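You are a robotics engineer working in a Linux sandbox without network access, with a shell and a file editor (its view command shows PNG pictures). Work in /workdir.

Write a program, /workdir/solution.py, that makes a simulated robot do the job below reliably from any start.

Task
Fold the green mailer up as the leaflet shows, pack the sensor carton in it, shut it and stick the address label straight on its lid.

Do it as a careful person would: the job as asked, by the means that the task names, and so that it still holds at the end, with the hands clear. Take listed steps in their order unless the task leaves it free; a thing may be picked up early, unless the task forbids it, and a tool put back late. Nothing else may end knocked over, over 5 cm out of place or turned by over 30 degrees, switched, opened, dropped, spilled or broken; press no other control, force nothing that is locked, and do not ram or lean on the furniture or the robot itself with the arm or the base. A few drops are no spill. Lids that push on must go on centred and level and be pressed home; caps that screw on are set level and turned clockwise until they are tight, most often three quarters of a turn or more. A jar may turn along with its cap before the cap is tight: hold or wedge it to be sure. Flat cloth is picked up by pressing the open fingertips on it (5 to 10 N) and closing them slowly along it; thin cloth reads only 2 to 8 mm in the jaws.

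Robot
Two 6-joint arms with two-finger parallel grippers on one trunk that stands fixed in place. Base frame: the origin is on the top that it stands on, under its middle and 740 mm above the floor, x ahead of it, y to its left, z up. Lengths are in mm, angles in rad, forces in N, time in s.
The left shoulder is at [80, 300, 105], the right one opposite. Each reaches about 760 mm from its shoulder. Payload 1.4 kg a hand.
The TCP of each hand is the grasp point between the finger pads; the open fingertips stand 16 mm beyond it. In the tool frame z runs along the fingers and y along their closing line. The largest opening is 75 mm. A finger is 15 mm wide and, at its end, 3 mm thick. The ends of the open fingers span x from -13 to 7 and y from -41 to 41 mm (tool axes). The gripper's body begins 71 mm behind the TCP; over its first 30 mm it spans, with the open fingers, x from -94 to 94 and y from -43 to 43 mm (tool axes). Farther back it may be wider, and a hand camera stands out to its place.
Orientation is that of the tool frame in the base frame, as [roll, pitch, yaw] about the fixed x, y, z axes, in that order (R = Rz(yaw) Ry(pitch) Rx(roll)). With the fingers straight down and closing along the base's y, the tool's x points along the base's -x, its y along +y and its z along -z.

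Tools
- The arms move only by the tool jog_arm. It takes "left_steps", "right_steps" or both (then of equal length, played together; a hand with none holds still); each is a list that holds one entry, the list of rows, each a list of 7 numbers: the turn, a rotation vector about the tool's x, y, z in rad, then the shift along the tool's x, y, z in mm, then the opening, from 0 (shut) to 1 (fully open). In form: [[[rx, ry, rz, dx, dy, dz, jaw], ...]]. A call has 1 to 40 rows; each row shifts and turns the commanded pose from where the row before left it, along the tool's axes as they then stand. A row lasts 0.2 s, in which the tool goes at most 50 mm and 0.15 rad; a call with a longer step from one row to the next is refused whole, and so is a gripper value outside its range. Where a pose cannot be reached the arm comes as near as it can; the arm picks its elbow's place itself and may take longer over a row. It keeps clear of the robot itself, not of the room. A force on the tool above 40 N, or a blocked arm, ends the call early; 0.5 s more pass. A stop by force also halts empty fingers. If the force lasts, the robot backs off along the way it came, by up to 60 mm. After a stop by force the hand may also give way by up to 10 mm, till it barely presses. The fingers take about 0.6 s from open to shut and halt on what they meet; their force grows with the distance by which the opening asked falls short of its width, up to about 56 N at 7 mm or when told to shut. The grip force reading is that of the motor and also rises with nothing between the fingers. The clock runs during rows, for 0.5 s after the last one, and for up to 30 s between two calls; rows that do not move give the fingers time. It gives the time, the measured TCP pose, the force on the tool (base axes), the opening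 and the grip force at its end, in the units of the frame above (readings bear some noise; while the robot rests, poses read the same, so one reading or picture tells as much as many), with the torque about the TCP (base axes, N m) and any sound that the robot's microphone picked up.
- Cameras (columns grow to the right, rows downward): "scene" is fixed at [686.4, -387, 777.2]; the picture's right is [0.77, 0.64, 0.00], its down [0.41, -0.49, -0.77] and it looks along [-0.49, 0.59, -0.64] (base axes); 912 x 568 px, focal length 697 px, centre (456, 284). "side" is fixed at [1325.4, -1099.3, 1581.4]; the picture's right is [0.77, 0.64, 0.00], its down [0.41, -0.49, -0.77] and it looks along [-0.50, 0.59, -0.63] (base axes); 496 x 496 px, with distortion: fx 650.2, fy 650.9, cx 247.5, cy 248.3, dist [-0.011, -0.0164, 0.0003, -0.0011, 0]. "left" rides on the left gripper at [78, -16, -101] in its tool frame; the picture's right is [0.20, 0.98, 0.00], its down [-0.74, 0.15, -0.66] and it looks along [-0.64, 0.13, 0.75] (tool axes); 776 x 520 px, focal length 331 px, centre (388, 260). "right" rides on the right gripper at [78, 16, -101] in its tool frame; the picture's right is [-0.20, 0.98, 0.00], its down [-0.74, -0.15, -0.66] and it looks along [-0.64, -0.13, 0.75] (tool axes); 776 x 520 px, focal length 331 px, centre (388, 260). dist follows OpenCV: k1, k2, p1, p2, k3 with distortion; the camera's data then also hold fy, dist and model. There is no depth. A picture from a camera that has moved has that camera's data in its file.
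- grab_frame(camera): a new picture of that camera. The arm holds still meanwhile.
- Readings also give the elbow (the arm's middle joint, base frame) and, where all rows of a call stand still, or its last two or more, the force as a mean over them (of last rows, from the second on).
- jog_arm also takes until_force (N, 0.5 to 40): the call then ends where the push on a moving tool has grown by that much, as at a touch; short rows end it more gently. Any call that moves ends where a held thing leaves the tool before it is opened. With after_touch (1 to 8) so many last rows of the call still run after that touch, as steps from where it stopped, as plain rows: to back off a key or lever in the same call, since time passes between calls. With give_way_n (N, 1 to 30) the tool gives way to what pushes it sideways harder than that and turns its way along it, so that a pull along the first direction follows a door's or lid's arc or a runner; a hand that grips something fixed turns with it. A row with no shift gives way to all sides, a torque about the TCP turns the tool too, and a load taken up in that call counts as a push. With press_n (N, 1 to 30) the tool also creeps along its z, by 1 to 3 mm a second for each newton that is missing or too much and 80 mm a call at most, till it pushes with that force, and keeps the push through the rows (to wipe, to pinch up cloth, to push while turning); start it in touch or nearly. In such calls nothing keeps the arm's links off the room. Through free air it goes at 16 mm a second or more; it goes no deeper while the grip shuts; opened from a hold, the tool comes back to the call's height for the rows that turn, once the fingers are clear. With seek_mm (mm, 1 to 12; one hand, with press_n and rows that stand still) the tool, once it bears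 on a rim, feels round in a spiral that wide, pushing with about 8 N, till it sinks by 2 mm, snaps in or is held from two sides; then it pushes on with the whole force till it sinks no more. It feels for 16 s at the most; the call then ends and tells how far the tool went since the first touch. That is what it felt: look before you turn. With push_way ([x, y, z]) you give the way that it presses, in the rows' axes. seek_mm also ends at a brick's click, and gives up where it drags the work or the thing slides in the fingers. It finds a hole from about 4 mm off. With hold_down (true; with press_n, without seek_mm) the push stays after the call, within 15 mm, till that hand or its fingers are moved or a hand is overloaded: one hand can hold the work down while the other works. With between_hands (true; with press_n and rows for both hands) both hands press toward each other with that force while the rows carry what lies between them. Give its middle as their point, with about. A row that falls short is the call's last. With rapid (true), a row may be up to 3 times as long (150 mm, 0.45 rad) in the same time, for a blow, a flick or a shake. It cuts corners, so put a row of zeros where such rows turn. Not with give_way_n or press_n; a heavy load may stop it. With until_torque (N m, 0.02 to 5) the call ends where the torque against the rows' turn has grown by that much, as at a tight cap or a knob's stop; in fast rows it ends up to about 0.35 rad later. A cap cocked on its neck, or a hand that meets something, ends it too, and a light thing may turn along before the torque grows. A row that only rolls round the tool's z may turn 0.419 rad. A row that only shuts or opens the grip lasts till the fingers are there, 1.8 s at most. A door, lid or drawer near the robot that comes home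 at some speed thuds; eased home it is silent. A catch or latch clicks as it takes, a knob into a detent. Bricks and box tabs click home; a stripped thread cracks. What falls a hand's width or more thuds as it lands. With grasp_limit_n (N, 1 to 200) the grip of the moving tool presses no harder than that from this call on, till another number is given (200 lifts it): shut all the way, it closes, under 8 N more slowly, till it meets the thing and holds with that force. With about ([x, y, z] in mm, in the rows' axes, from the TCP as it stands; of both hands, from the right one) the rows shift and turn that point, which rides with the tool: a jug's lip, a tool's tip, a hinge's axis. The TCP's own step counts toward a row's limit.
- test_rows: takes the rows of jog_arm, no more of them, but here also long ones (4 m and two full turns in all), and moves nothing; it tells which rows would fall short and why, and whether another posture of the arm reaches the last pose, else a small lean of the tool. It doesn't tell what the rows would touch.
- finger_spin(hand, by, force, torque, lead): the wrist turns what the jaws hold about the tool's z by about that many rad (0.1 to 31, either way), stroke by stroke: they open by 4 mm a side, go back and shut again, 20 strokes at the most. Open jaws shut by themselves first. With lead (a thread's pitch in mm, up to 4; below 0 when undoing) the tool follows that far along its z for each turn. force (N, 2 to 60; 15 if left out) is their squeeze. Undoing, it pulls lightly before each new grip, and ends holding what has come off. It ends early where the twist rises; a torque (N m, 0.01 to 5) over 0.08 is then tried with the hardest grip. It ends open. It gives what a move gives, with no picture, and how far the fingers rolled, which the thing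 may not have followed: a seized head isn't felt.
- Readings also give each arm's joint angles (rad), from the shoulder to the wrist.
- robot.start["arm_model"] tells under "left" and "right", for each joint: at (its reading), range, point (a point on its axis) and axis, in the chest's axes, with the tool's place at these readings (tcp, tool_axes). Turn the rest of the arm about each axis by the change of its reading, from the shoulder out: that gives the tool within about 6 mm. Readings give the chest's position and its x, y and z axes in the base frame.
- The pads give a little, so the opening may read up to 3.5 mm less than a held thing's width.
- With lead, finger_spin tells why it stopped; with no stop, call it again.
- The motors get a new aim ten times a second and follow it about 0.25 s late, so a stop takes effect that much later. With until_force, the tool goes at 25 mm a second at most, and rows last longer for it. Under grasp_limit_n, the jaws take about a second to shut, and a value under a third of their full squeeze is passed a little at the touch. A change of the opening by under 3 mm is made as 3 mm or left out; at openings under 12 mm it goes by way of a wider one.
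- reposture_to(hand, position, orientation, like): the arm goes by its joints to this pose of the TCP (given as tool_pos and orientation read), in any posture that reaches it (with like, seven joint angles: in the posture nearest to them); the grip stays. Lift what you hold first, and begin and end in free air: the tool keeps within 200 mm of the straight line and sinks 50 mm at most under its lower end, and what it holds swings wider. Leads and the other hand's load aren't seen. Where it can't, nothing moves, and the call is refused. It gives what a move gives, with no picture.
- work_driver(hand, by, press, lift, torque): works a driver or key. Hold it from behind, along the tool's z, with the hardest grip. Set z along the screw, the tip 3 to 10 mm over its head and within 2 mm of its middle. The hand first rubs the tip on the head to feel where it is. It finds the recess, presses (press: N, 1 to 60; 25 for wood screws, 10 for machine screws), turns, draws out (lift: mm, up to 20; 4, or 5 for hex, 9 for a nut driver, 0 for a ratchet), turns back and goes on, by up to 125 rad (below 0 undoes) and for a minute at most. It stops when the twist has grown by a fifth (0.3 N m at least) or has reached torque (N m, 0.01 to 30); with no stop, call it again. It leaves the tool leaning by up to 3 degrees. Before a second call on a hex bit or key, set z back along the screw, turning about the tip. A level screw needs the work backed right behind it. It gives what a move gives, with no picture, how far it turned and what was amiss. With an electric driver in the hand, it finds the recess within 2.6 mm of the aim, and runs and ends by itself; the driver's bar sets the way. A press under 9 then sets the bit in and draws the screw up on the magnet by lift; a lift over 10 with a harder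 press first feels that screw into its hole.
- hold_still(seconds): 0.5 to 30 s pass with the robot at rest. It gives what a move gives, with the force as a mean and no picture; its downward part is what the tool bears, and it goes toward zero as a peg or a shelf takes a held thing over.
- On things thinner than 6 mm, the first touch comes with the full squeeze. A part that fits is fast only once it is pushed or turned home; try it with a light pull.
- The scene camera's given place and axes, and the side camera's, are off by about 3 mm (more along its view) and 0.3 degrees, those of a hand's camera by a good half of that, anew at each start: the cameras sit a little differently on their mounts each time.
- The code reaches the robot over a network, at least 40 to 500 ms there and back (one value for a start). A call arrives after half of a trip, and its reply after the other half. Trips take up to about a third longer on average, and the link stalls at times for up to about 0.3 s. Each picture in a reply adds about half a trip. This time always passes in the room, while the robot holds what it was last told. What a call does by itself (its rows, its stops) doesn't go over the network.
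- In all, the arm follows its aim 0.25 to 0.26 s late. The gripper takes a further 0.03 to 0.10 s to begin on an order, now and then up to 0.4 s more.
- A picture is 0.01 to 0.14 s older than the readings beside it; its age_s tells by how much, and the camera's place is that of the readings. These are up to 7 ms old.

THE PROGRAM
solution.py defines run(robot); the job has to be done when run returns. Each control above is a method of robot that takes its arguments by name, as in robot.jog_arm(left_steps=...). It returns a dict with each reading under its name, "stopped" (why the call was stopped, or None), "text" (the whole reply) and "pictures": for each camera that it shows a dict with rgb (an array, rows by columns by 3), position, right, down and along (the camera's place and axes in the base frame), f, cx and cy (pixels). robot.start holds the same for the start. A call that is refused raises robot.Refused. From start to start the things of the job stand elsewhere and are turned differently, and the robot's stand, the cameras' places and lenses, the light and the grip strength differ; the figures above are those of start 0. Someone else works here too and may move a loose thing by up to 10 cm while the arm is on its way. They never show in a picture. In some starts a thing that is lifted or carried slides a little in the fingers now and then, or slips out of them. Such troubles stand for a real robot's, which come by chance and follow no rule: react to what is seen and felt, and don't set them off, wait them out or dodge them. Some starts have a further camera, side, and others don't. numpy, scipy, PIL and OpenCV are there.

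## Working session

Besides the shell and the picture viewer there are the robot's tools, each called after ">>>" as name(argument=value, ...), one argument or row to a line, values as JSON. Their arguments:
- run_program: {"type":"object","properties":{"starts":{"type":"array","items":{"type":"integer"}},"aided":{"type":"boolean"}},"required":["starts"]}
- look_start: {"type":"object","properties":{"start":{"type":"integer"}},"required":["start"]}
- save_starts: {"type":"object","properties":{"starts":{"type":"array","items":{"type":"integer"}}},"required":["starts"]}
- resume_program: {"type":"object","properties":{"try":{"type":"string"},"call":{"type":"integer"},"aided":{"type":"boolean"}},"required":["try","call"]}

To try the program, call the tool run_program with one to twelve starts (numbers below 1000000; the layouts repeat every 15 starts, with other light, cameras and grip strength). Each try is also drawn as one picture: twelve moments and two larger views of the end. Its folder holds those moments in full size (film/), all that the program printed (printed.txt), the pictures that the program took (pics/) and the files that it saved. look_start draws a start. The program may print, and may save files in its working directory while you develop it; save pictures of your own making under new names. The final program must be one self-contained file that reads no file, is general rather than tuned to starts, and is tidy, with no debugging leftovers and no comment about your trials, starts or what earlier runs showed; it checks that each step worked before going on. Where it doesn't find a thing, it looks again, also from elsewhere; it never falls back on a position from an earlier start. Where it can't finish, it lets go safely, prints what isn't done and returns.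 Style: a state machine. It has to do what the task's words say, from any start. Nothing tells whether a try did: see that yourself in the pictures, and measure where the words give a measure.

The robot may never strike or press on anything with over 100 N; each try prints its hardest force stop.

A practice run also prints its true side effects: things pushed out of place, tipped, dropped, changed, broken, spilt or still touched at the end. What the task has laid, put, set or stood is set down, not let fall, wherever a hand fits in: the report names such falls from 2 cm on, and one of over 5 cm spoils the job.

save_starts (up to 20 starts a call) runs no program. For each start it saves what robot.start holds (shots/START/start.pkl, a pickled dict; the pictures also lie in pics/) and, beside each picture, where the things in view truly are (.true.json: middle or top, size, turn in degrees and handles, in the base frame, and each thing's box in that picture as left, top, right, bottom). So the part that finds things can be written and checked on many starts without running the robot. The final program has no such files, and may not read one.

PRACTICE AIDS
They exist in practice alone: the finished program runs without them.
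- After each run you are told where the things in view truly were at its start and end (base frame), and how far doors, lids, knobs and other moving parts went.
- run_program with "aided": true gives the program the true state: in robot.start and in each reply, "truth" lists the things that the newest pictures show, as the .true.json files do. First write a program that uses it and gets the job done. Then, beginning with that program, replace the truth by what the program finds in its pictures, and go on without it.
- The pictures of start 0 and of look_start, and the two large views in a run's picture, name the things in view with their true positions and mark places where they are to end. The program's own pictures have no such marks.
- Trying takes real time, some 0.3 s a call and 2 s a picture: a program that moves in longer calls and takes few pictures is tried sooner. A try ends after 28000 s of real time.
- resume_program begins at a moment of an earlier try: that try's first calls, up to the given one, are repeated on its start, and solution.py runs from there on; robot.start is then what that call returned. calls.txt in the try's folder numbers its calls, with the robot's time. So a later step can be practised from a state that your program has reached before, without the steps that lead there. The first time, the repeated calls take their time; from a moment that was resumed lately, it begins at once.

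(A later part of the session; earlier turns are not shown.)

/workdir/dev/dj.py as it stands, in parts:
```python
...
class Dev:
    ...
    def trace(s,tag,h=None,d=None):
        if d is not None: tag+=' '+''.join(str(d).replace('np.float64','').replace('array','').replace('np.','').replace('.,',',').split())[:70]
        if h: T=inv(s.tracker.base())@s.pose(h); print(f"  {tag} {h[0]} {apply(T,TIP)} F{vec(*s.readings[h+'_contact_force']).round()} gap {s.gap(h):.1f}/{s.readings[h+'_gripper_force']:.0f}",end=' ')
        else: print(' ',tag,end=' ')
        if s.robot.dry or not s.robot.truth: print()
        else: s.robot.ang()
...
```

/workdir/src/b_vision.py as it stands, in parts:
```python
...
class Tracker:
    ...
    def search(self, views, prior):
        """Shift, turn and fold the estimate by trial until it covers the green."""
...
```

>>> run_program(
  starts=[99,100,101,102,103,104,105,106,107,110],
  aided=true,
)

```text
start 99: the program ran to its end; ended at 1126 s after 532 calls; force stops 0; side effects: post box on the floor; picture: runs/061_start99/film.png
truly, at the start (base frame, mm): green mailer middle [227.0, 192.0, 2.0], turned 120.0 degrees; sensor carton middle [126.0, -121.0, 16.0], turned 89.0 degrees; green mailer inside top [224.0, 190.0, 3.0], turned 120.0 degrees; address label middle [138.0, 549.0, 75.0], turned 89.0 degrees; green mailer front wall middle [301.0, 235.0, 2.0], turned to 0.0 degrees (shut 90.0, open 0.0); green mailer right front ear middle [245.0, 329.0, 2.0], turned to -0.0 degrees (shut 90.0, open 0.0); green mailer left front ear middle [355.0, 140.0, 2.0], turned to -0.0 degrees (shut 90.0, open 0.0); green mailer right outer wall middle [168.0, 294.0, 2.0], turned to -0.0 degrees (shut 90.0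, open 0.0); green mailer left outer wall middle [286.0, 91.0, 2.0], turned to -0.0 degrees (shut 90.0, open 0.0); green mailer right wall top middle [152.0, 322.0, 2.0], turned to 0.0 degrees (shut 90.0, open 0.0); green mailer left wall top middle [303.0, 63.0, 2.0], turned to 0.0 degrees (shut 90.0, open 0.0); green mailer right inner wall middle [136.0, 349.0, 2.0], turned to 0.0 degrees (shut 90.0, open 0.0); green mailer left inner wall middle [319.0, 35.0, 2.0], turned to 0.0 degrees (shut 90.0, open 0.0); green mailer back wall middle [153.0, 149.0, 2.0], turned to -0.0 degrees (shut 90.0, open 0.0); green mailer right back ear middle [99.0, 245.0, 2.0], turned to 0.0 degrees (shut 90.0, open 0.0); green mailer left back ear middle [210.0, 55.0, 2.0], turned to 0.0 degrees (shut 90.0, open 0.0)
truly, at the end (base frame, mm): green mailer middle [496.0, 510.0, -685.0], turned -82.0 degrees; sensor carton middle [126.0, -121.0, 16.0], turned 89.0 degrees; address label middle [138.0, 549.0, 75.0], turned 89.0 degrees; label feeder middle [102.0, 550.0, 38.0], turned 89.0 degrees
truly, parts that move: green mailer front wall turns from 90 (shut) to 0 (open) degrees: 0 at the start, 0 to 139.3 on the way, 75.1 at the end; green mailer right front ear turns from 90 (shut) to 0 (open) degrees: -0 at the start, -6.5 to 161 on the way, 82.8 at the end; green mailer left front ear turns from 90 (shut) to 0 (open) degrees: -0 at the start, -6.5 to 163.7 on the way, 71.5 at the end; green mailer right outer wall turns from 90 (shut) to 0 (open) degrees: -0 at the start, -0 to 9.1 on the way, 0.5 at the end; green mailer left outer wall turns from 90 (shut) to 0 (open) degrees: -0 at the start, -0 to 91.2 on the way, 14.2 at the end; green mailer right wall top turns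 from 90 (shut) to 0 (open) degrees: 0 at the start, 0 to 1.7 on the way, 1.1 at the end; green mailer left wall top turns from 90 (shut) to 0 (open) degrees: 0 at the start, -10 to 77.6 on the way, -7.4 at the end; green mailer right inner wall turns from 90 (shut) to 0 (open) degrees: 0 at the start, 0 to 0.8 on the way, 0.8 at the end
Trying again to roll the side walls over and click them home: the fingers missed a panel.
 Trying again to roll the side walls over and click them home: the fingers missed a panel.
 Trying again to roll the side walls over and click them home: the fingers missed a panel.
 Not done: could not roll the side walls over and click them home, nor do what comes after that.

start 100: the program ran to its end; ended at 1258 s after 533 calls; force stops 0; side effects: post box right front ear is still touched; picture: runs/061_start100/film.png
truly, at the start (base frame, mm): green mailer middle [287.0, 187.0, 2.0], turned 66.0 degrees; sensor carton middle [126.0, -119.0, 16.0], turned 89.0 degrees; green mailer inside top [283.0, 189.0, 3.0], turned 66.0 degrees; address label middle [140.0, 551.0, 75.0], turned 89.0 degrees; green mailer right front ear middle [408.0, 254.0, 2.0], turned to -0.0 degrees (shut 90.0, open 0.0); green mailer right wall top middle [347.0, 325.0, 2.0], turned to 0.0 degrees (shut 90.0, open 0.0); green mailer right outer wall middle [334.0, 295.0, 2.0], turned to -0.0 degrees (shut 90.0, open 0.0); green mailer right inner wall middle [359.0, 354.0, 2.0], turned to 0.0 degrees (shut 90.0, open 0.0); green mailer front wall middle [365.0, 153.0, 2.0], turned to 0.0 degrees (shut 90.0, open 0.0); green mailer right back ear middle [253.0, 322.0, 2.0], turned to 0.0 degrees (shut 90.0, open 0.0); green mailer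 back wall middle [208.0, 222.0, 2.0], turned to -0.0 degrees (shut 90.0, open 0.0); green mailer right lid wing middle [170.0, 346.0, 2.0], turned to 0.0 degrees (shut 90.0, open 0.0); green mailer left front ear middle [320.0, 53.0, 2.0], turned to -0.0 degrees (shut 90.0, open 0.0); green mailer left outer wall middle [240.0, 80.0, 2.0], turned to -0.0 degrees (shut 90.0, open 0.0); green mailer lid middle [131.0, 255.0, 2.0], turned to -0.0 degrees (shut 90.0, open 0.0); green mailer left back ear middle [166.0, 121.0, 2.0], turned to 0.0 degrees (shut 90.0, open 0.0)
truly, at the end (base frame, mm): green mailer middle [136.0, -624.0, 81.0], turned 92.0 degrees; sensor carton middle [126.0, -119.0, 16.0], turned 89.0 degrees; green mailer inside top [132.0, -624.0, 80.0], turned 92.0 degrees; address label middle [140.0, 551.0, 75.0], turned 89.0 degrees; green mailer right front ear middle [170.0, -521.0, 152.0], turned to 23.5 degrees (shut 90.0, open 0.0); green mailer right outer wall middle [130.0, -508.0, 96.0], turned to 5.9 degrees (shut 90.0, open 0.0); green mailer right wall top middle [127.0, -476.0, 102.0], turned to 1.0 degrees (shut 90.0, open 0.0); green mailer right inner wall middle [123.0, -445.0, 108.0], turned to 0.8 degrees (shut 90.0, open 0.0); green mailer front wall middle [184.0, -628.0, 141.0], turned to 53.3 degrees (shut 90.0, open 0.0); green mailer right back ear middle [75.0, -538.0, 94.0], turned to 80.6 degrees (shut 90.0, open 0.0); label feeder middle [104.0, 552.0, 38.0], turned 89.0 degrees; green mailer back wall middle [64.0, -625.0, 65.0], turned to 65.2 degrees (shut 90.0, open 0.0); green mailer right lid wing middle [-12.0, -535.0, 118.0], turned to -0.3 degrees (shut 90.0, open 0.0); green mailer left front ear middle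 [163.0, -715.0, 133.0], turned to 86.0 degrees (shut 90.0, open 0.0); green mailer lid middle [-8.0, -632.0, 108.0], turned to -0.6 degrees (shut 90.0, open 0.0); green mailer left back ear middle [82.0, -714.0, 76.0], turned to 82.1 degrees (shut 90.0, open 0.0)
truly, parts that move: green mailer right front ear turns from 90 (shut) to 0 (open) degrees: -0 at the start, -7.3 to 157.3 on the way, 23.5 at the end; green mailer right wall top turns from 90 (shut) to 0 (open) degrees: 0 at the start, 0 to 1 on the way, 1 at the end; green mailer right outer wall turns from 90 (shut) to 0 (open) degrees: -0 at the start, -0 to 17.2 on the way, 5.9 at the end; green mailer right inner wall turns from 90 (shut) to 0 (open) degrees: 0 at the start, 0 to 0.9 on the way, 0.8 at the end; green mailer front wall turns from 90 (shut) to 0 (open) degrees: 0 at the start, 0 to 140 on the way, 53.3 at the end; green mailer right back ear turns from 90 (shut) to 0 (open) degrees: 0 at the start, -8.5 to 153.1 on the way, 80.6 at the end; green mailer back wall turns from 90 (shut) to 0 (open) degrees: -0 at the start, -0.3 to 140.3 on the way, 65.2 at the end; green mailer right lid wing turns from 90 (shut) to 0 (open) degrees: 0 at the start, -7.7 to 23.5 on the way, -0.3 at the end
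Trying again to roll the side walls over and click them home: lost sight of the mailer.
 Trying again to roll the side walls over and click them home: lost sight of the mailer.
 Trying again to roll the side walls over and click them home: lost sight of the mailer.
 Not done: could not roll the side walls over and click them home, nor do what comes after that.

start 101: the program ran to its end; ended at 1159 s after 595 calls; force stops 0; side effects: post box left front ear is still touched; post box left side is still touched; post box left roll is still touched; post box left inner is still touched; picture: runs/061_start101/film.png
truly, at the start (base frame, mm): green mailer middle [216.0, 303.0, 2.0], turned 111.0 degrees; sensor carton middle [114.0, -47.0, 16.0], turned 79.0 degrees; green mailer inside top [212.0, 301.0, 3.0], turned 111.0 degrees; address label middle [84.0, 590.0, 75.0], turned 89.0 degrees; green mailer left front ear middle [333.0, 230.0, 2.0], turned to -0.0 degrees (shut 90.0, open 0.0); green mailer front wall middle [295.0, 333.0, 2.0], turned to 0.0 degrees (shut 90.0, open 0.0); green mailer left outer wall middle [257.0, 193.0, 2.0], turned to -0.0 degrees (shut 90.0, open 0.0); green mailer left wall top middle [269.0, 163.0, 2.0], turned to 0.0 degrees (shut 90.0, open 0.0); green mailer right front ear middle [255.0, 435.0, 2.0], turned to -0.0 degrees (shut 90.0, open 0.0); green mailer left inner wall middle [280.0, 133.0, 2.0], turned to 0.0 degrees (shut 90.0, open 0.0); green mailer right outer wall middle [174.0, 413.0, 2.0], turned to -0.0 degrees (shut 90.0, open 0.0); green mailer left back ear middle [176.0, 170.0, 2.0], turned to 0.0 degrees (shut 90.0, open 0.0); green mailer back wall middle [136.0, 272.0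, 2.0], turned to -0.0 degrees (shut 90.0, open 0.0); green mailer right wall top middle [162.0, 443.0, 2.0], turned to 0.0 degrees (shut 90.0, open 0.0); green mailer right inner wall middle [151.0, 473.0, 2.0], turned to 0.0 degrees (shut 90.0, open 0.0); green mailer right back ear middle [98.0, 375.0, 2.0], turned to 0.0 degrees (shut 90.0, open 0.0)
truly, at the end (base frame, mm): green mailer middle [209.0, 525.0, 80.0], turned -38.0 degrees; sensor carton middle [99.0, -50.0, 16.0], turned 89.0 degrees; green mailer inside top [212.0, 528.0, 80.0], turned -38.0 degrees; address label middle [84.0, 590.0, 75.0], turned 89.0 degrees; green mailer left front ear middle [173.0, 522.0, 165.0], turned to 94.3 degrees (shut 90.0, open 0.0); green mailer left inner wall middle [187.0, 555.0, 197.0], turned to 136.7 degrees (shut 90.0, open 0.0); green mailer left outer wall middle [166.0, 563.0, 178.0], turned to 36.3 degrees (shut 90.0, open 0.0); green mailer left wall top middle [167.0, 567.0, 210.0], turned to -11.3 degrees (shut 90.0, open 0.0); green mailer left back ear middle [208.0, 580.0, 159.0], turned to 93.5 degrees (shut 90.0, open 0.0); green mailer front wall middle [205.0, 468.0, 105.0], turned to 92.4 degrees (shut 90.0, open 0.0); green mailer left lid wing middle [278.0, 596.0, 214.0], turned to 0.8 degrees (shut 90.0, open 0.0); green mailer back wall middle [258.0, 571.0, 89.0], turned to 80.3 degrees (shut 90.0, open 0.0); green mailer lid middle [326.0, 559.0, 137.0], turned to -0.1 degrees (shut 90.0, open 0.0); green mailer right front ear middle [257.0, 458.0, 33.0], turned to 88.3 degrees (shut 90.0, open 0.0); green mailer right back ear middle [293.0, 515.0, 25.0], turned to 81.9 degrees (shut 90.0, open 0.0); label feeder middle [48.0, 591.0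, 38.0], turned 89.0 degrees
truly, parts that move: green mailer left front ear turns from 90 (shut) to 0 (open) degrees: -0 at the start, -7 to 164.7 on the way, 94.3 at the end; green mailer front wall turns from 90 (shut) to 0 (open) degrees: 0 at the start, 0 to 139.8 on the way, 92.4 at the end; green mailer left outer wall turns from 90 (shut) to 0 (open) degrees: -0 at the start, -0 to 91.2 on the way, 36.3 at the end; green mailer left wall top turns from 90 (shut) to 0 (open) degrees: 0 at the start, -14.5 to 65 on the way, -11.3 at the end; green mailer right front ear turns from 90 (shut) to 0 (open) degrees: -0 at the start, -7 to 161.9 on the way, 88.3 at the end; green mailer left inner wall turns from 90 (shut) to 0 (open) degrees: 0 at the start, 0 to 137.7 on the way, 136.7 at the end; green mailer right outer wall turns from 90 (shut) to 0 (open) degrees: -0 at the start, -0 to 63.8 on the way, 63.8 at the end; green mailer left back ear turns from 90 (shut) to 0 (open) degrees: 0 at the start, -1.2 to 152.8 on the way, 93.5 at the end
Trying again to roll the side walls over and click them home: the fingers missed a panel.
 Trying again to roll the side walls over and click them home: the fingers missed a panel.
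 Trying again to roll the side walls over and click them home: the fingers missed a panel.
 Not done: could not roll the side walls over and click them home, nor do what comes after that.

start 102: the program ran to its end; ended at 1323 s after 653 calls; force stops 0; side effects: post box on the floor; picture: runs/061_start102/film.png
truly, at the start (base frame, mm): green mailer middle [282.0, 221.0, 2.0], turned 106.0 degrees; sensor carton middle [138.0, -110.0, 16.0], turned 90.0 degrees; green mailer inside top [278.0, 220.0, 3.0], turned 106.0 degrees; address label middle [129.0, 560.0, 75.0], turned 90.0 degrees; green mailer front wall middle [364.0, 244.0, 2.0], turned to 0.0 degrees (shut 90.0, open 0.0); green mailer right front ear middle [332.0, 349.0, 2.0], turned to -0.0 degrees (shut 90.0, open 0.0); green mailer right outer wall middle [249.0, 334.0, 2.0], turned to -0.0 degrees (shut 90.0, open 0.0); green mailer left front ear middle [393.0, 138.0, 2.0], turned to -0.0 degrees (shut 90.0, open 0.0); green mailer right wall top middle [241.0, 365.0, 2.0], turned to 0.0 degrees (shut 90.0, open 0.0); green mailer right inner wall middle [232.0, 395.0, 2.0], turned to 0.0 degrees (shut 90.0, open 0.0); green mailer left outer wall middle [314.0, 108.0, 2.0], turned to -0.0 degrees (shut 90.0, open 0.0); green mailer back wall middle [199.0, 197.0, 2.0], turned to -0.0 degrees (shut 90.0, open 0.0); green mailer right back ear middle [171.0, 303.0, 2.0], turned to 0.0 degrees (shut 90.0, open 0.0); green mailer left wall top middle [323.0, 77.0, 2.0], turned to 0.0 degrees (shut 90.0, open 0.0); green mailer left inner wall middle [332.0, 46.0, 2.0], turned to 0.0 degrees (shut 90.0, open 0.0); green mailer left back ear middle [231.0, 92.0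, 2.0], turned to 0.0 degrees (shut 90.0, open 0.0)
truly, at the end (base frame, mm): green mailer middle [432.0, 22.0, -683.0], turned -80.0 degrees; sensor carton middle [138.0, -110.0, 16.0], turned 90.0 degrees; address label middle [129.0, 560.0, 75.0], turned 90.0 degrees; label feeder middle [93.0, 559.0, 38.0], turned 90.0 degrees
truly, parts that move: green mailer front wall turns from 90 (shut) to 0 (open) degrees: 0 at the start, 0 to 140 on the way, 61 at the end; green mailer right front ear turns from 90 (shut) to 0 (open) degrees: -0 at the start, -7.4 to 160.2 on the way, 84.1 at the end; green mailer right outer wall turns from 90 (shut) to 0 (open) degrees: -0 at the start, -0 to 5.3 on the way, 2.7 at the end; green mailer left front ear turns from 90 (shut) to 0 (open) degrees: -0 at the start, -7.4 to 160.3 on the way, 76 at the end; green mailer right wall top turns from 90 (shut) to 0 (open) degrees: 0 at the start, -0.1 to 1.7 on the way, 1.7 at the end; green mailer right inner wall turns from 90 (shut) to 0 (open) degrees: 0 at the start, -0.1 to 1.5 on the way, 1.5 at the end; green mailer left outer wall turns from 90 (shut) to 0 (open) degrees: -0 at the start, -0 to 91.4 on the way, 41.5 at the end; green mailer back wall turns from 90 (shut) to 0 (open) degrees: -0 at the start, -1 to 139.7 on the way, 76.1 at the end
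Trying again to roll the side walls over and click them home: the fingers missed a panel.
 Trying again to roll the side walls over and click them home: the fingers missed a panel.
 Trying again to roll the side walls over and click them home: the fingers missed a panel.
 Not done: could not roll the side walls over and click them home, nor do what comes after that.

start 103: the program ran to its end; ended at 574 s after 229 calls; force stops 0; side effects: none; picture: runs/061_start103/film.png
truly, at the start (base frame, mm): green mailer middle [262.0, 288.0, 2.0], turned 68.0 degrees; sensor carton middle [134.0, -110.0, 16.0], turned 90.0 degrees; green mailer inside top [258.0, 289.0, 3.0], turned 68.0 degrees; address label middle [129.0, 560.0, 75.0], turned 90.0 degrees; green mailer right front ear middle [382.0, 357.0, 2.0], turned to -0.0 degrees (shut 90.0, open 0.0); green mailer front wall middle [341.0, 255.0, 2.0], turned to 0.0 degrees (shut 90.0, open 0.0); green mailer right outer wall middle [307.0, 396.0, 2.0], turned to -0.0 degrees (shut 90.0, open 0.0); green mailer right wall top middle [319.0, 426.0, 2.0], turned to 0.0 degrees (shut 90.0, open 0.0); green mailer right inner wall middle [331.0, 456.0, 2.0], turned to 0.0 degrees (shut 90.0, open 0.0); green mailer left front ear middle [298.0, 154.0, 2.0], turned to -0.0 degrees (shut 90.0, open 0.0); green mailer right back ear middle [226.0, 421.0, 2.0], turned to 0.0 degrees (shut 90.0, open 0.0); green mailer left outer wall middle [217.0, 179.0, 2.0], turned to -0.0 degrees (shut 90.0, open 0.0); green mailer back wall middle [183.0, 321.0, 2.0], turned to -0.0 degrees (shut 90.0, open 0.0); green mailer left wall top middle [205.0, 149.0, 2.0], turned to 0.0 degrees (shut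 90.0, open 0.0); green mailer left back ear middle [142.0, 218.0, 2.0], turned to 0.0 degrees (shut 90.0, open 0.0); green mailer left inner wall middle [193.0, 120.0, 2.0], turned to 0.0 degrees (shut 90.0, open 0.0)
truly, at the end (base frame, mm): green mailer middle [310.0, 82.0, 2.0], turned -90.0 degrees; sensor carton middle [134.0, -110.0, 16.0], turned 90.0 degrees; green mailer inside top [314.0, 82.0, 3.0], turned -90.0 degrees; address label middle [129.0, 560.0, 75.0], turned 90.0 degrees; label feeder middle [93.0, 560.0, 38.0], turned 90.0 degrees; green mailer left inner wall middle [309.0, 264.0, 2.0], turned to -0.0 degrees (shut 90.0, open 0.0); green mailer left wall top middle [309.0, 232.0, 2.0], turned to 0.2 degrees (shut 90.0, open 0.0); green mailer left front ear middle [244.0, 191.0, 28.0], turned to 0.0 degrees (shut 90.0, open 0.0); green mailer left outer wall middle [309.0, 199.0, 2.0], turned to 0.1 degrees (shut 90.0, open 0.0); green mailer left back ear middle [371.0, 192.0, 29.0], turned to -1.2 degrees (shut 90.0, open 0.0); green mailer left lid wing middle [385.0, 181.0, 114.0], turned to 0.2 degrees (shut 90.0, open 0.0)
truly, parts that move: green mailer right front ear turns from 90 (shut) to 0 (open) degrees: -0 at the start, -0.1 to -0 on the way, -0.1 at the end; green mailer front wall turns from 90 (shut) to 0 (open) degrees: 0 at the start, 0 to 127.2 on the way, 70.7 at the end; green mailer right outer wall turns from 90 (shut) to 0 (open) degrees: -0 at the start, -0 to 1.3 on the way, 0.8 at the end; green mailer right wall top turns from 90 (shut) to 0 (open) degrees: 0 at the start, -0.1 to 0.9 on the way, 0.8 at the end; green mailer right inner wall turns from 90 (shut) to 0 (open) degrees: 0 at the start, -0.1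 to 0.8 on the way, 0.8 at the end; green mailer left front ear turns from 90 (shut) to 0 (open) degrees: -0 at the start, -0 to -0 on the way, 0 at the end; green mailer right back ear turns from 90 (shut) to 0 (open) degrees: 0 at the start, -8.3 to 0.3 on the way, -1.2 at the end; green mailer left outer wall turns from 90 (shut) to 0 (open) degrees: -0 at the start, -0 to 1.2 on the way, 0.1 at the end
Trying again to fold the ears in: the fingers missed a panel.
 Trying again to fold the ears in: the fingers missed a panel.
 Trying again to fold the ears in: the fingers missed a panel.
 Not done: could not fold the ears in, nor do what comes after that.

start 104: the program ran to its end; ended at 885 s after 438 calls; force stops 0; side effects: none; picture: runs/061_start104/film.png
truly, at the start (base frame, mm): green mailer middle [241.0, 208.0, 2.0], turned 58.0 degrees; sensor carton middle [125.0, -127.0, 16.0], turned 89.0 degrees; green mailer inside top [237.0, 210.0, 3.0], turned 58.0 degrees; address label middle [131.0, 543.0, 75.0], turned 89.0 degrees; green mailer right front ear middle [370.0, 257.0, 2.0], turned to -0.0 degrees (shut 90.0, open 0.0); green mailer right wall top middle [320.0, 335.0, 2.0], turned to 0.0 degrees (shut 90.0, open 0.0); green mailer right inner wall middle [337.0, 362.0, 2.0], turned to 0.0 degrees (shut 90.0, open 0.0); green mailer right outer wall middle [303.0, 308.0, 2.0], turned to -0.0 degrees (shut 90.0, open 0.0); green mailer front wall middle [313.0, 163.0, 2.0], turned to 0.0 degrees (shut 90.0, open 0.0); green mailer right back ear middle [227.0, 346.0, 2.0], turned to 0.0 degrees (shut 90.0, open 0.0); green mailer back wall middle [168.0, 253.0, 2.0], turned to -0.0 degrees (shut 90.0, open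 0.0); green mailer right lid wing middle [148.0, 382.0, 2.0], turned to 0.0 degrees (shut 90.0, open 0.0); green mailer left front ear middle [254.0, 70.0, 2.0], turned to -0.0 degrees (shut 90.0, open 0.0); green mailer left outer wall middle [178.0, 108.0, 2.0], turned to -0.0 degrees (shut 90.0, open 0.0); green mailer lid middle [97.0, 298.0, 2.0], turned to -0.0 degrees (shut 90.0, open 0.0); green mailer left back ear middle [111.0, 159.0, 2.0], turned to 0.0 degrees (shut 90.0, open 0.0)
truly, at the end (base frame, mm): green mailer middle [347.0, -37.0, 2.0], turned -91.0 degrees; sensor carton middle [125.0, -127.0, 16.0], turned 89.0 degrees; green mailer inside top [351.0, -38.0, 3.0], turned -91.0 degrees; address label middle [131.0, 543.0, 75.0], turned 89.0 degrees; label feeder middle [95.0, 544.0, 38.0], turned 89.0 degrees; green mailer right inner wall middle [343.0, -219.0, 2.0], turned to 0.1 degrees (shut 90.0, open 0.0); green mailer right wall top middle [344.0, -187.0, 2.0], turned to 0.2 degrees (shut 90.0, open 0.0); green mailer right outer wall middle [345.0, -155.0, 2.0], turned to 0.3 degrees (shut 90.0, open 0.0); green mailer right front ear middle [304.0, -124.0, 36.0], turned to 84.4 degrees (shut 90.0, open 0.0); green mailer right back ear middle [385.0, -127.0, 34.0], turned to 80.6 degrees (shut 90.0, open 0.0); green mailer right lid wing middle [429.0, -138.0, 112.0], turned to -0.3 degrees (shut 90.0, open 0.0)
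truly, parts that move: green mailer right front ear turns from 90 (shut) to 0 (open) degrees: -0 at the start, -0 to 163.9 on the way, 84.4 at the end; green mailer right wall top turns from 90 (shut) to 0 (open) degrees: 0 at the start, 0 to 0.2 on the way, 0.2 at the end; green mailer right inner wall turns from 90 (shut) to 0 (open) degrees: 0 at the start, 0 to 0.1 on the way, 0.1 at the end; green mailer right outer wall turns from 90 (shut) to 0 (open) degrees: -0 at the start, -0 to 3.7 on the way, 0.3 at the end; green mailer front wall turns from 90 (shut) to 0 (open) degrees: 0 at the start, 0 to 127.5 on the way, 71.6 at the end; green mailer right back ear turns from 90 (shut) to 0 (open) degrees: 0 at the start, -7.1 to 146.5 on the way, 80.6 at the end; green mailer back wall turns from 90 (shut) to 0 (open) degrees: -0 at the start, -0.1 to 139.6 on the way, 76.1 at the end; green mailer right lid wing turns from 90 (shut) to 0 (open) degrees: 0 at the start, -8.1 to 23.1 on the way, -0.3 at the end
Trying again to roll the side walls over and click them home: the fingers missed a panel.
 Trying again to roll the side walls over and click them home: the fingers missed a panel.
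 Trying again to roll the side walls over and click them home: the fingers missed a panel.
 Not done: could not roll the side walls over and click them home, nor do what comes after that.

start 105: the program ran to its end; ended at 231 s after 79 calls; force stops 0; side effects: post box on the floor; picture: runs/061_start105/film.png
truly, at the start (base frame, mm): green mailer middle [261.0, 243.0, 2.0], turned 127.0 degrees; sensor carton middle [125.0, -120.0, 16.0], turned 89.0 degrees; green mailer inside top [258.0, 241.0, 3.0], turned 127.0 degrees; address label middle [138.0, 550.0, 75.0], turned 89.0 degrees; green mailer front wall middle [330.0, 294.0, 2.0], turned to 0.0 degrees (shut 90.0, open 0.0); green mailer left front ear middle [395.0, 206.0, 2.0], turned to -0.0 degrees (shut 90.0, open 0.0); green mailer right front ear middle [263.0, 382.0, 2.0], turned to -0.0 degrees (shut 90.0, open 0.0); green mailer left outer wall middle [332.0, 149.0, 2.0], turned to -0.0 degrees (shut 90.0, open 0.0); green mailer left wall top middle [351.0, 123.0, 2.0], turned to 0.0 degrees (shut 90.0, open 0.0); green mailer left inner wall middle [370.0, 98.0, 2.0], turned to 0.0 degrees (shut 90.0, open 0.0); green mailer right outer wall middle [191.0, 338.0, 2.0], turned to -0.0 degrees (shut 90.0, open 0.0); green mailer back wall middle [193.0, 192.0, 2.0], turned to -0.0 degrees (shut 90.0, open 0.0); green mailer left back ear middle [260.0, 105.0, 2.0], turned to 0.0 degrees (shut 90.0, open 0.0); green mailer right wall top middle [172.0, 363.0, 2.0], turned to 0.0 degrees (shut 90.0, open 0.0); green mailer right inner wall middle [153.0, 389.0, 2.0], turned to 0.0 degrees (shut 90.0, open 0.0); green mailer right back ear middle [128.0, 281.0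, 2.0], turned to 0.0 degrees (shut 90.0, open 0.0)
truly, at the end (base frame, mm): green mailer middle [721.0, 277.0, -738.0], turned 32.0 degrees; sensor carton middle [125.0, -120.0, 16.0], turned 89.0 degrees; address label middle [138.0, 550.0, 75.0], turned 89.0 degrees; label feeder middle [102.0, 551.0, 38.0], turned 89.0 degrees
truly, parts that move: green mailer front wall turns from 90 (shut) to 0 (open) degrees: 0 at the start, 0 to 0.1 on the way, 0.1 at the end; green mailer left front ear turns from 90 (shut) to 0 (open) degrees: -0 at the start, -0 to -0 on the way, 0 at the end; green mailer right front ear turns from 90 (shut) to 0 (open) degrees: -0 at the start, -0 to 0.1 on the way, 0.1 at the end; green mailer left outer wall turns from 90 (shut) to 0 (open) degrees: -0 at the start, -0.2 to -0 on the way, -0.2 at the end; green mailer left wall top turns from 90 (shut) to 0 (open) degrees: 0 at the start, 0 to 0 on the way, 0 at the end; green mailer left inner wall turns from 90 (shut) to 0 (open) degrees: 0 at the start, 0 to 0 on the way, 0 at the end; green mailer right outer wall turns from 90 (shut) to 0 (open) degrees: -0 at the start, -0 to -0 on the way, -0 at the end; green mailer back wall turns from 90 (shut) to 0 (open) degrees: -0 at the start, -0.1 to -0 on the way, -0.1 at the end
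Trying again to lift the front wall: found no room to lift the front wall.
 Trying again to lift the front wall: found no room to lift the front wall.
 Trying again to lift the front wall: found no room to lift the front wall.
 Not done: could not lift the front wall, nor do what comes after that.

start 106: the program ran to its end; ended at 1044 s after 462 calls; force stops 1, the hardest at 40 N; side effects: none; picture: runs/061_start106/film.png
truly, at the start (base frame, mm): green mailer middle [199.0, 242.0, 2.0], turned 103.0 degrees; sensor carton middle [136.0, -116.0, 16.0], turned 91.0 degrees; green mailer inside top [195.0, 241.0, 3.0], turned 103.0 degrees; address label middle [124.0, 554.0, 75.0], turned 91.0 degrees; green mailer front wall middle [282.0, 262.0, 2.0], turned to 0.0 degrees (shut 90.0, open 0.0); green mailer right front ear middle [256.0, 368.0, 2.0], turned to -0.0 degrees (shut 90.0, open 0.0); green mailer left front ear middle [307.0, 154.0, 2.0], turned to -0.0 degrees (shut 90.0, open 0.0); green mailer right outer wall middle [172.0, 356.0, 2.0], turned to -0.0 degrees (shut 90.0, open 0.0); green mailer left outer wall middle [226.0, 127.0, 2.0], turned to -0.0 degrees (shut 90.0, open 0.0); green mailer right wall top middle [164.0, 388.0, 2.0], turned to 0.0 degrees (shut 90.0, open 0.0); green mailer left wall top middle [234.0, 96.0, 2.0], turned to 0.0 degrees (shut 90.0, open 0.0); green mailer right inner wall middle [157.0, 418.0, 2.0], turned to 0.0 degrees (shut 90.0, open 0.0); green mailer left inner wall middle [241.0, 65.0, 2.0], turned to 0.0 degrees (shut 90.0, open 0.0); green mailer back wall middle [116.0, 222.0, 2.0], turned to -0.0 degrees (shut 90.0, open 0.0); green mailer right back ear middle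 [92.0, 329.0, 2.0], turned to 0.0 degrees (shut 90.0, open 0.0); green mailer left back ear middle [143.0, 115.0, 2.0], turned to 0.0 degrees (shut 90.0, open 0.0)
truly, at the end (base frame, mm): green mailer middle [342.0, -33.0, 2.0], turned -89.0 degrees; sensor carton middle [342.0, -32.0, 19.0], turned 91.0 degrees; green mailer inside top [346.0, -33.0, 3.0], turned -89.0 degrees; address label middle [340.0, -51.0, 59.0], turned -88.0 degrees; label feeder middle [88.0, 554.0, 38.0], turned 91.0 degrees
truly, parts that move: green mailer front wall turns from 90 (shut) to 0 (open) degrees: 0 at the start, 0 to 139.4 on the way, 89.2 at the end; green mailer right front ear turns from 90 (shut) to 0 (open) degrees: -0 at the start, -6.7 to 161.4 on the way, 89.5 at the end; green mailer left front ear turns from 90 (shut) to 0 (open) degrees: -0 at the start, -6.7 to 160.9 on the way, 89.5 at the end; green mailer right outer wall turns from 90 (shut) to 0 (open) degrees: -0 at the start, -0 to 90.4 on the way, 89.5 at the end; green mailer left outer wall turns from 90 (shut) to 0 (open) degrees: -0 at the start, -0 to 90.4 on the way, 89.5 at the end; green mailer right wall top turns from 90 (shut) to 0 (open) degrees: 0 at the start, -0.1 to 98.3 on the way, 93.6 at the end; green mailer left wall top turns from 90 (shut) to 0 (open) degrees: 0 at the start, 0 to 95.6 on the way, 93.4 at the end; green mailer right inner wall turns from 90 (shut) to 0 (open) degrees: 0 at the start, 0 to 111 on the way, 85.7 at the end
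Done.

start 107: the program ran to its end; ended at 913 s after 432 calls; force stops 1, the hardest at 40 N; side effects: post box left side is still touched; post box left inner is still touched; picture: runs/061_start107/film.png
truly, at the start (base frame, mm): green mailer middle [215.0, 319.0, 2.0], turned 69.0 degrees; sensor carton middle [91.0, -84.0, 16.0], turned 90.0 degrees; green mailer inside top [212.0, 320.0, 3.0], turned 69.0 degrees; address label middle [87.0, 586.0, 75.0], turned 90.0 degrees; green mailer front wall middle [295.0, 288.0, 2.0], turned to 0.0 degrees (shut 90.0, open 0.0); green mailer right front ear middle [333.0, 391.0, 2.0], turned to -0.0 degrees (shut 90.0, open 0.0); green mailer left front ear middle [255.0, 186.0, 2.0], turned to -0.0 degrees (shut 90.0, open 0.0); green mailer right outer wall middle [257.0, 428.0, 2.0], turned to -0.0 degrees (shut 90.0, open 0.0); green mailer right wall top middle [269.0, 459.0, 2.0], turned to 0.0 degrees (shut 90.0, open 0.0); green mailer right inner wall middle [280.0, 488.0, 2.0], turned to 0.0 degrees (shut 90.0, open 0.0); green mailer left outer wall middle [174.0, 209.0, 2.0], turned to -0.0 degrees (shut 90.0, open 0.0); green mailer left wall top middle [162.0, 178.0, 2.0], turned to 0.0 degrees (shut 90.0, open 0.0); green mailer back wall middle [135.0, 349.0, 2.0], turned to -0.0 degrees (shut 90.0, open 0.0); green mailer right back ear middle [176.0, 451.0, 2.0], turned to 0.0 degrees (shut 90.0, open 0.0); green mailer left inner wall middle [151.0, 149.0, 2.0], turned to 0.0 degrees (shut 90.0, open 0.0); green mailer left back ear middle [98.0, 246.0, 2.0], turned to 0.0 degrees (shut 90.0, open 0.0)
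truly, at the end (base frame, mm): green mailer middle [251.0, 519.0, 154.0], turned -26.0 degrees; sensor carton middle [91.0, -84.0, 16.0], turned 90.0 degrees; address label middle [87.0, 586.0, 75.0], turned 90.0 degrees; green mailer left front ear middle [160.0, 525.0, 184.0], turned to 89.9 degrees (shut 90.0, open 0.0); green mailer left outer wall middle [172.0, 557.0, 184.0], turned to 90.4 degrees (shut 90.0, open 0.0); green mailer left inner wall middle [177.0, 554.0, 188.0], turned to 119.2 degrees (shut 90.0, open 0.0); green mailer left wall top middle [175.0, 555.0, 215.0], turned to 60.4 degrees (shut 90.0, open 0.0); green mailer left back ear middle [190.0, 588.0, 187.0], turned to 89.9 degrees (shut 90.0, open 0.0); green mailer front wall middle [225.0, 465.0, 181.0], turned to 84.6 degrees (shut 90.0, open 0.0); green mailer back wall middle [278.0, 573.0, 184.0], turned to 81.9 degrees (shut 90.0, open 0.0); green mailer left lid wing middle [195.0, 625.0, 270.0], turned to 1.0 degrees (shut 90.0, open 0.0); green mailer lid middle [283.0, 583.0, 268.0], turned to -1.0 degrees (shut 90.0, open 0.0); green mailer right back ear middle [346.0, 513.0, 185.0], turned to 82.9 degrees (shut 90.0, open 0.0); label feeder middle [51.0, 586.0, 38.0], turned 90.0 degrees; green mailer right outer wall middle [357.0, 468.0, 152.0], turned to -1.2 degrees (shut 90.0, open 0.0); green mailer tuck flap middle [289.0, 592.0, 347.0], turned to -0.0 degrees (shut 90.0, open 0.0)
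truly, parts that move: green mailer front wall turns from 90 (shut) to 0 (open) degrees: 0 at the start, 0 to 139.6 on the way, 84.6 at the end; green mailer right front ear turns from 90 (shut) to 0 (open) degrees: -0 at the start, -6.7 to 161.3 on the way, 83.6 at the end; green mailer left front ear turns from 90 (shut) to 0 (open) degrees: -0 at the start, -20.4 to 159.2 on the way, 89.9 at the end; green mailer right outer wall turns from 90 (shut) to 0 (open) degrees: -0 at the start, -1.3 to 4.2 on the way, -1.2 at the end; green mailer right wall top turns from 90 (shut) to 0 (open) degrees: 0 at the start, -0.1 to 0.8 on the way, 0.6 at the end; green mailer right inner wall turns from 90 (shut) to 0 (open) degrees: 0 at the start, -0.1 to 0 on the way, -0.1 at the end; green mailer left outer wall turns from 90 (shut) to 0 (open) degrees: -0 at the start, -0 to 91.3 on the way, 90.4 at the end; green mailer left wall top turns from 90 (shut) to 0 (open) degrees: 0 at the start, -2.9 to 61 on the way, 60.4 at the end
Trying again to roll the side walls over and click them home: lost sight of the mailer.
 Trying again to roll the side walls over and click them home: lost sight of the mailer.
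 Trying again to roll the side walls over and click them home: lost sight of the mailer.
 Not done: could not roll the side walls over and click them home, nor do what comes after that.

start 110: the program ran to its end; ended at 1839 s after 911 calls; force stops 3, the hardest at 40 N; side effects: post box on the floor; picture: runs/061_start110/film.png
truly, at the start (base frame, mm): green mailer middle [305.0, 215.0, 2.0], turned 90.0 degrees; sensor carton middle [142.0, -128.0, 16.0], turned 90.0 degrees; green mailer inside top [301.0, 215.0, 3.0], turned 90.0 degrees; address label middle [141.0, 542.0, 75.0], turned 90.0 degrees; green mailer right front ear middle [389.0, 325.0, 2.0], turned to -0.0 degrees (shut 90.0, open 0.0); green mailer front wall middle [390.0, 215.0, 2.0], turned to -0.0 degrees (shut 90.0, open 0.0); green mailer right outer wall middle [305.0, 333.0, 2.0], turned to -0.0 degrees (shut 90.0, open 0.0); green mailer right wall top middle [305.0, 365.0, 2.0], turned to 0.0 degrees (shut 90.0, open 0.0); green mailer right inner wall middle [305.0, 397.0, 2.0], turned to 0.0 degrees (shut 90.0, open 0.0); green mailer right back ear middle [221.0, 325.0, 2.0], turned to 0.0 degrees (shut 90.0, open 0.0); green mailer left front ear middle [389.0, 105.0, 2.0], turned to -0.0 degrees (shut 90.0, open 0.0); green mailer back wall middle [219.0, 215.0, 2.0], turned to -0.0 degrees (shut 90.0, open 0.0); green mailer left outer wall middle [305.0, 98.0, 2.0], turned to -0.0 degrees (shut 90.0, open 0.0); green mailer left wall top middle [305.0, 65.0, 2.0], turned to 0.0 degrees (shut 90.0, open 0.0); green mailer left back ear middle [221.0, 105.0, 2.0], turned to 0.0 degrees (shut 90.0, open 0.0); green mailer right lid wing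 middle [134.0, 313.0, 2.0], turned to 0.0 degrees (shut 90.0, open 0.0)
truly, at the end (base frame, mm): green mailer middle [430.0, -37.0, -684.0], turned -81.0 degrees; sensor carton middle [142.0, -128.0, 16.0], turned 90.0 degrees; green mailer inside top [432.0, -36.0, -687.0], turned -81.0 degrees; address label middle [141.0, 542.0, 75.0], turned 90.0 degrees; label feeder middle [105.0, 542.0, 38.0], turned 90.0 degrees
truly, parts that move: green mailer right front ear turns from 90 (shut) to 0 (open) degrees: -0 at the start, -6.7 to 162.1 on the way, 84.9 at the end; green mailer front wall turns from 90 (shut) to 0 (open) degrees: -0 at the start, -0 to 139.6 on the way, 65.4 at the end; green mailer right outer wall turns from 90 (shut) to 0 (open) degrees: -0 at the start, -0 to 2.8 on the way, 2.8 at the end; green mailer right wall top turns from 90 (shut) to 0 (open) degrees: 0 at the start, -0.1 to 1.3 on the way, 1.3 at the end; green mailer right inner wall turns from 90 (shut) to 0 (open) degrees: 0 at the start, -0.1 to 1 on the way, 1 at the end; green mailer right back ear turns from 90 (shut) to 0 (open) degrees: 0 at the start, -7.3 to 152.3 on the way, 83.2 at the end; green mailer left front ear turns from 90 (shut) to 0 (open) degrees: -0 at the start, -6.7 to 159.6 on the way, 86.2 at the end; green mailer back wall turns from 90 (shut) to 0 (open) degrees: -0 at the start, -0.3 to 139.7 on the way, 77.2 at the end
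Not done: could not roll the side walls over and click them home, nor do what comes after that.
```

```bash
cd /workdir/dev; cat > sm.sh <<'E'
#!/bin/bash
# summary of a batch
for d in $(ls -d /workdir/runs/$1_start*); do echo "${d##*start} $(grep '^==' $d/trace.txt | tail -1 | sed 's/  */ /g' | cut -c4-125)"; grep -E '^(Trying|Not|Traceback)' $d/trace.txt | cut -c1-130 | uniq -c | sed 's/  */ /g'; done
E
cat > rolls.py <<'E'
import sys,re,glob
for d in sorted(glob.glob(f'/workdir/runs/{sys.argv[1]}_start*')):
    L=open(d+'/trace.txt').read().split('\n'); out=[];on=False
    for l in L:
        if re.match(r'\s+roll up a side \(',l): on=True; s=[re.search(r'\(\((.*?)\) (\w)',l)[0][2:24]]
        elif on and l.startswith('=='): on=False; out.append(' '.join(s))
        elif on:
            m=re.match(r'\s+(creased|rolled|shut|down) \w \[(.*?)\] F\[(.*?)\] gap (\S+?)/(\d+)',l)
            if m:
                p=[round(float(x)) for x in m[2].split()]; F=[round(float(x)) for x in m[3].split()]
                if m[1] in('rolled','creased'): s.append(m[1][0]+'/'.join(re.findall(r'[ti][+-]=(-?\d+)',l))+'B'+''.join(re.findall(r'BA=(\d+)',l)))
                elif m[1]=='shut': s.append(f'S{p[2]}g{m[4]}')
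                else: s.append(f'{F[2]}@{p[2]}')
            elif 'TEXT' in l: s.append('C'*l.count('click') or '!')
    for o in out[:3]: print(d.split('start')[1],o[:170])
E
chmod +x sm.sh; ./sm.sh 061; python3 rolls.py 061
```

```text
100 lock_sides call 532 t 1248 cpu 170
 4 Trying again to roll the side walls over and click them home: lost sight of the mailer.
 1 Not done: could not roll the side walls over and click them home, nor do what comes after that.
101 lock_sides call 593 t 1152 cpu 179
 1 Trying again to roll the side walls over and click them home: lost sight of the mailer.
 3 Trying again to roll the side walls over and click them home: the fingers missed a panel.
 1 Not done: could not roll the side walls over and click them home, nor do what comes after that.
102 lock_sides call 651 t 1314 cpu 188
 1 Trying again to roll the side walls over and click them home: lost sight of the mailer.
 3 Trying again to roll the side walls over and click them home: the fingers missed a panel.
 1 Not done: could not roll the side walls over and click them home, nor do what comes after that.
103 fold_ears call 224 t 563 cpu 85
 4 Trying again to fold the ears in: the fingers missed a panel.
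 1 Not done: could not fold the ears in, nor do what comes after that.
104 lock_sides call 436 t 878 cpu 127
 1 Trying again to roll the side walls over and click them home: lost sight of the mailer.
 3 Trying again to roll the side walls over and click them home: the fingers missed a panel.
 1 Not done: could not roll the side walls over and click them home, nor do what comes after that.
105 lift_front call 78 t 222 cpu 68
 1 Trying again to lift the front wall: lost sight of the mailer.
 3 Trying again to lift the front wall: found no room to lift the front wall.
 1 Not done: could not lift the front wall, nor do what comes after that.
106 clear_hands call 461 t 1039 cpu 130 carton [-0. -1. 19.] yaw -90 tilt 0 z [3.0, 35.0] label [ 2.3 18. 59. ] yaw 91 tilt 2 
107 lock_sides call 430 t 905 cpu 154
 4 Trying again to roll the side walls over and click them home: lost sight of the mailer.
 1 Not done: could not roll the side walls over and click them home, nor do what comes after that.
110 lock_sides call 905 t 1816 cpu 181
 1 Not done: could not roll the side walls over and click them home, nor do what comes after that.
99 lock_sides call 530 t 1124 cpu 167
 1 Trying again to roll the side walls over and click them home: lost sight of the mailer.
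 3 Trying again to roll the side walls over and click them home: the fingers missed a panel.
 1 Not done: could not roll the side walls over and click them home, nor do what comes after that.
100 22,20,20,-1),35) l c81/70B82 r86/76B83 S20g8.8 11@20 18@18 24@14 30@12 r102/64B82 S11g8.8 8@10 14@9 21@8 26@2 r101/64B82 S20g8.8 10@19 17@18 25@17 30@12
100 27,10,13,-1),25) l c110/9B80 r118/44B83 S20g8.3 9@18 16@18 24@16 26@8 r114/51B83 S11g8.7 7@10 14@8 20@8 r112/50B82 S21g8.3 7@20 15@19 22@18 27@13 34@12
100 27,10,13,-1),25) l c114/2B80 r112/3B92 S25g55.4 r114/2B92 S23g55.3 r117B92 S18g53.6
101 27,0,13,-1),25) l c65/85B82 r59/102B82 S19g8.8 10@18 18@17 25@15 28@6 r53/112B82 S12g9.0 3@10 13@8 19@7 r52/112B82 S21g8.8 12@19 16@18 24@17 29@12
101 22,20,20,-1),25) l c16/104B81 ! r44/118B84 S19g8.6 10@17 19@16 23@12 24@-1 r51/117B84 S16g9.5 ! 8@14 ! 8@14 ! 8@13 ! 8@13 ! 7@13 ! ! r49/118B82 S24g9.0 5@23 ! 7@22 ! 6@22
101 22,20,20,-1),25) l c17/99B80 r4/116B84 S49g10.8 16@13 22@8 25@0 r49/121B85 S8g8.8 r44/121B83 S20g8.6 3@17 10@14 17@13 24@12 30@6
102 22,20,20,-1),25) l c77/36B81 r76/87B82 S20g8.6 11@18 20@18 25@14 29@9 r64/102B82 S10g8.9 3@8 r63/101B82 S21g8.9 10@19 18@18 25@17 30@12
102 27,10,13,-1),25) l c3/112B79 r120B85 S44g35.1 r44/123B85 S7g9.1 r45/120B83 S19g8.9 4@18 11@16 20@15 27@13 33@8
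102 27,10,13,-1),25) l c3/113B79 r46/120B83 S5g8.6 r48/117B83 S7g9.3 r45/118B82 S19g8.9 2@18 12@16 18@15 24@14 32@8
104 22,20,20,-1),25) l c91/62B82 r107/56B82 S20g8.5 9@19 16@18 19@10 23@4 r113/53B82 S13g9.5 5@11 14@9 21@8 r114/52B82 S21g9.2 9@18 16@17 25@16 28@11
104 22,20,20,-1),25) l c102/17B81 ! r120/42B83 S21g8.5 8@20 15@18 18@9 24@5 r111/54B82 S14g9.0 5@12 13@9 21@8 r109/54B81 S21g9.0 8@19 17@18 21@17 27@11 31@6
106 27,10,13,-1),25) l c69/81B82 r73/90B82 S21g8.6 10@20 18@19 26@17 CC 25@4
106 22,20,20,1),25) r c90/30B88 r98/62B88 S24g8.7 13@23 21@22 27@16 CC 25@0
107 27,0,13,-1),25) l c57/67B76 ! r48/108B78 S30g8.4 16@29 21@23 22@10 26@1 ! r52/113B81 S10g8.7 4@9 11@8 20@8 r50/115B81 S18g8.7 4@17 14@15 22@15 25@11 33@9
107 22,20,20,-1),25) l c12/98B77 r11/100B78 S56g22.0 ! r50/113B79 S12g10.6 ! 17@12 ! 16@12 ! 16@12 ! 16@12 ! 17@12 ! ! ! ! r50/113B81 S4g9.5 !
110 27,10,13,-1),35) l c78/63B82 r78/87B82 S20g8.7 11@20 19@19 25@17 31@13 r65/101B82 S11g8.7 6@10 14@10 21@9 27@5 r65/97B82 S20g8.7 12@20 18@19 27@19 30@13
110 27,10,13,-1),25) l c14/106B80 r59/103B84 S20g8.4 10@20 16@19 19@13 24@6 rB83 S12g9.0 8@11 14@11 21@10 28@6 ! rB83 S22g9.3 6@20 14@18 21@17 27@14 33@9
110 27,10,13,-1),25) l c23/94B82 ! r53/116B85 S7g8.4 r55/113B85 S7g9.0 r51/114B82 S19g8.7 3@19 12@17 20@17 26@14 31@10
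99 22,20,20,-1),25) l c71/52B81 r76/86B82 S20g8.7 10@19 20@19 24@15 25@2 rB83 S13g9.4 4@12 13@10 20@10 26@6 ! rB83 S22g12.1 6@21 16@20 24@19 28@15 33@12
99 22,20,20,-1),25) l c17/102B82 r59/105B83 S20g8.5 12@19 18@19 23@17 24@2 r60/106B82 S11g9.1 7@10 16@10 23@10 27@5 ! r60/107B82 S21g10.7 4@21 12@16 21@16 27@12 32@10
99 22,20,20,-1),25) l c12/105B82 r3/118B86 S6g8.5 r46/118B85 S6g9.6 ! ! r46/122B83 S26g9.9 7@25 11@18 19@16 27@12 34@10
```

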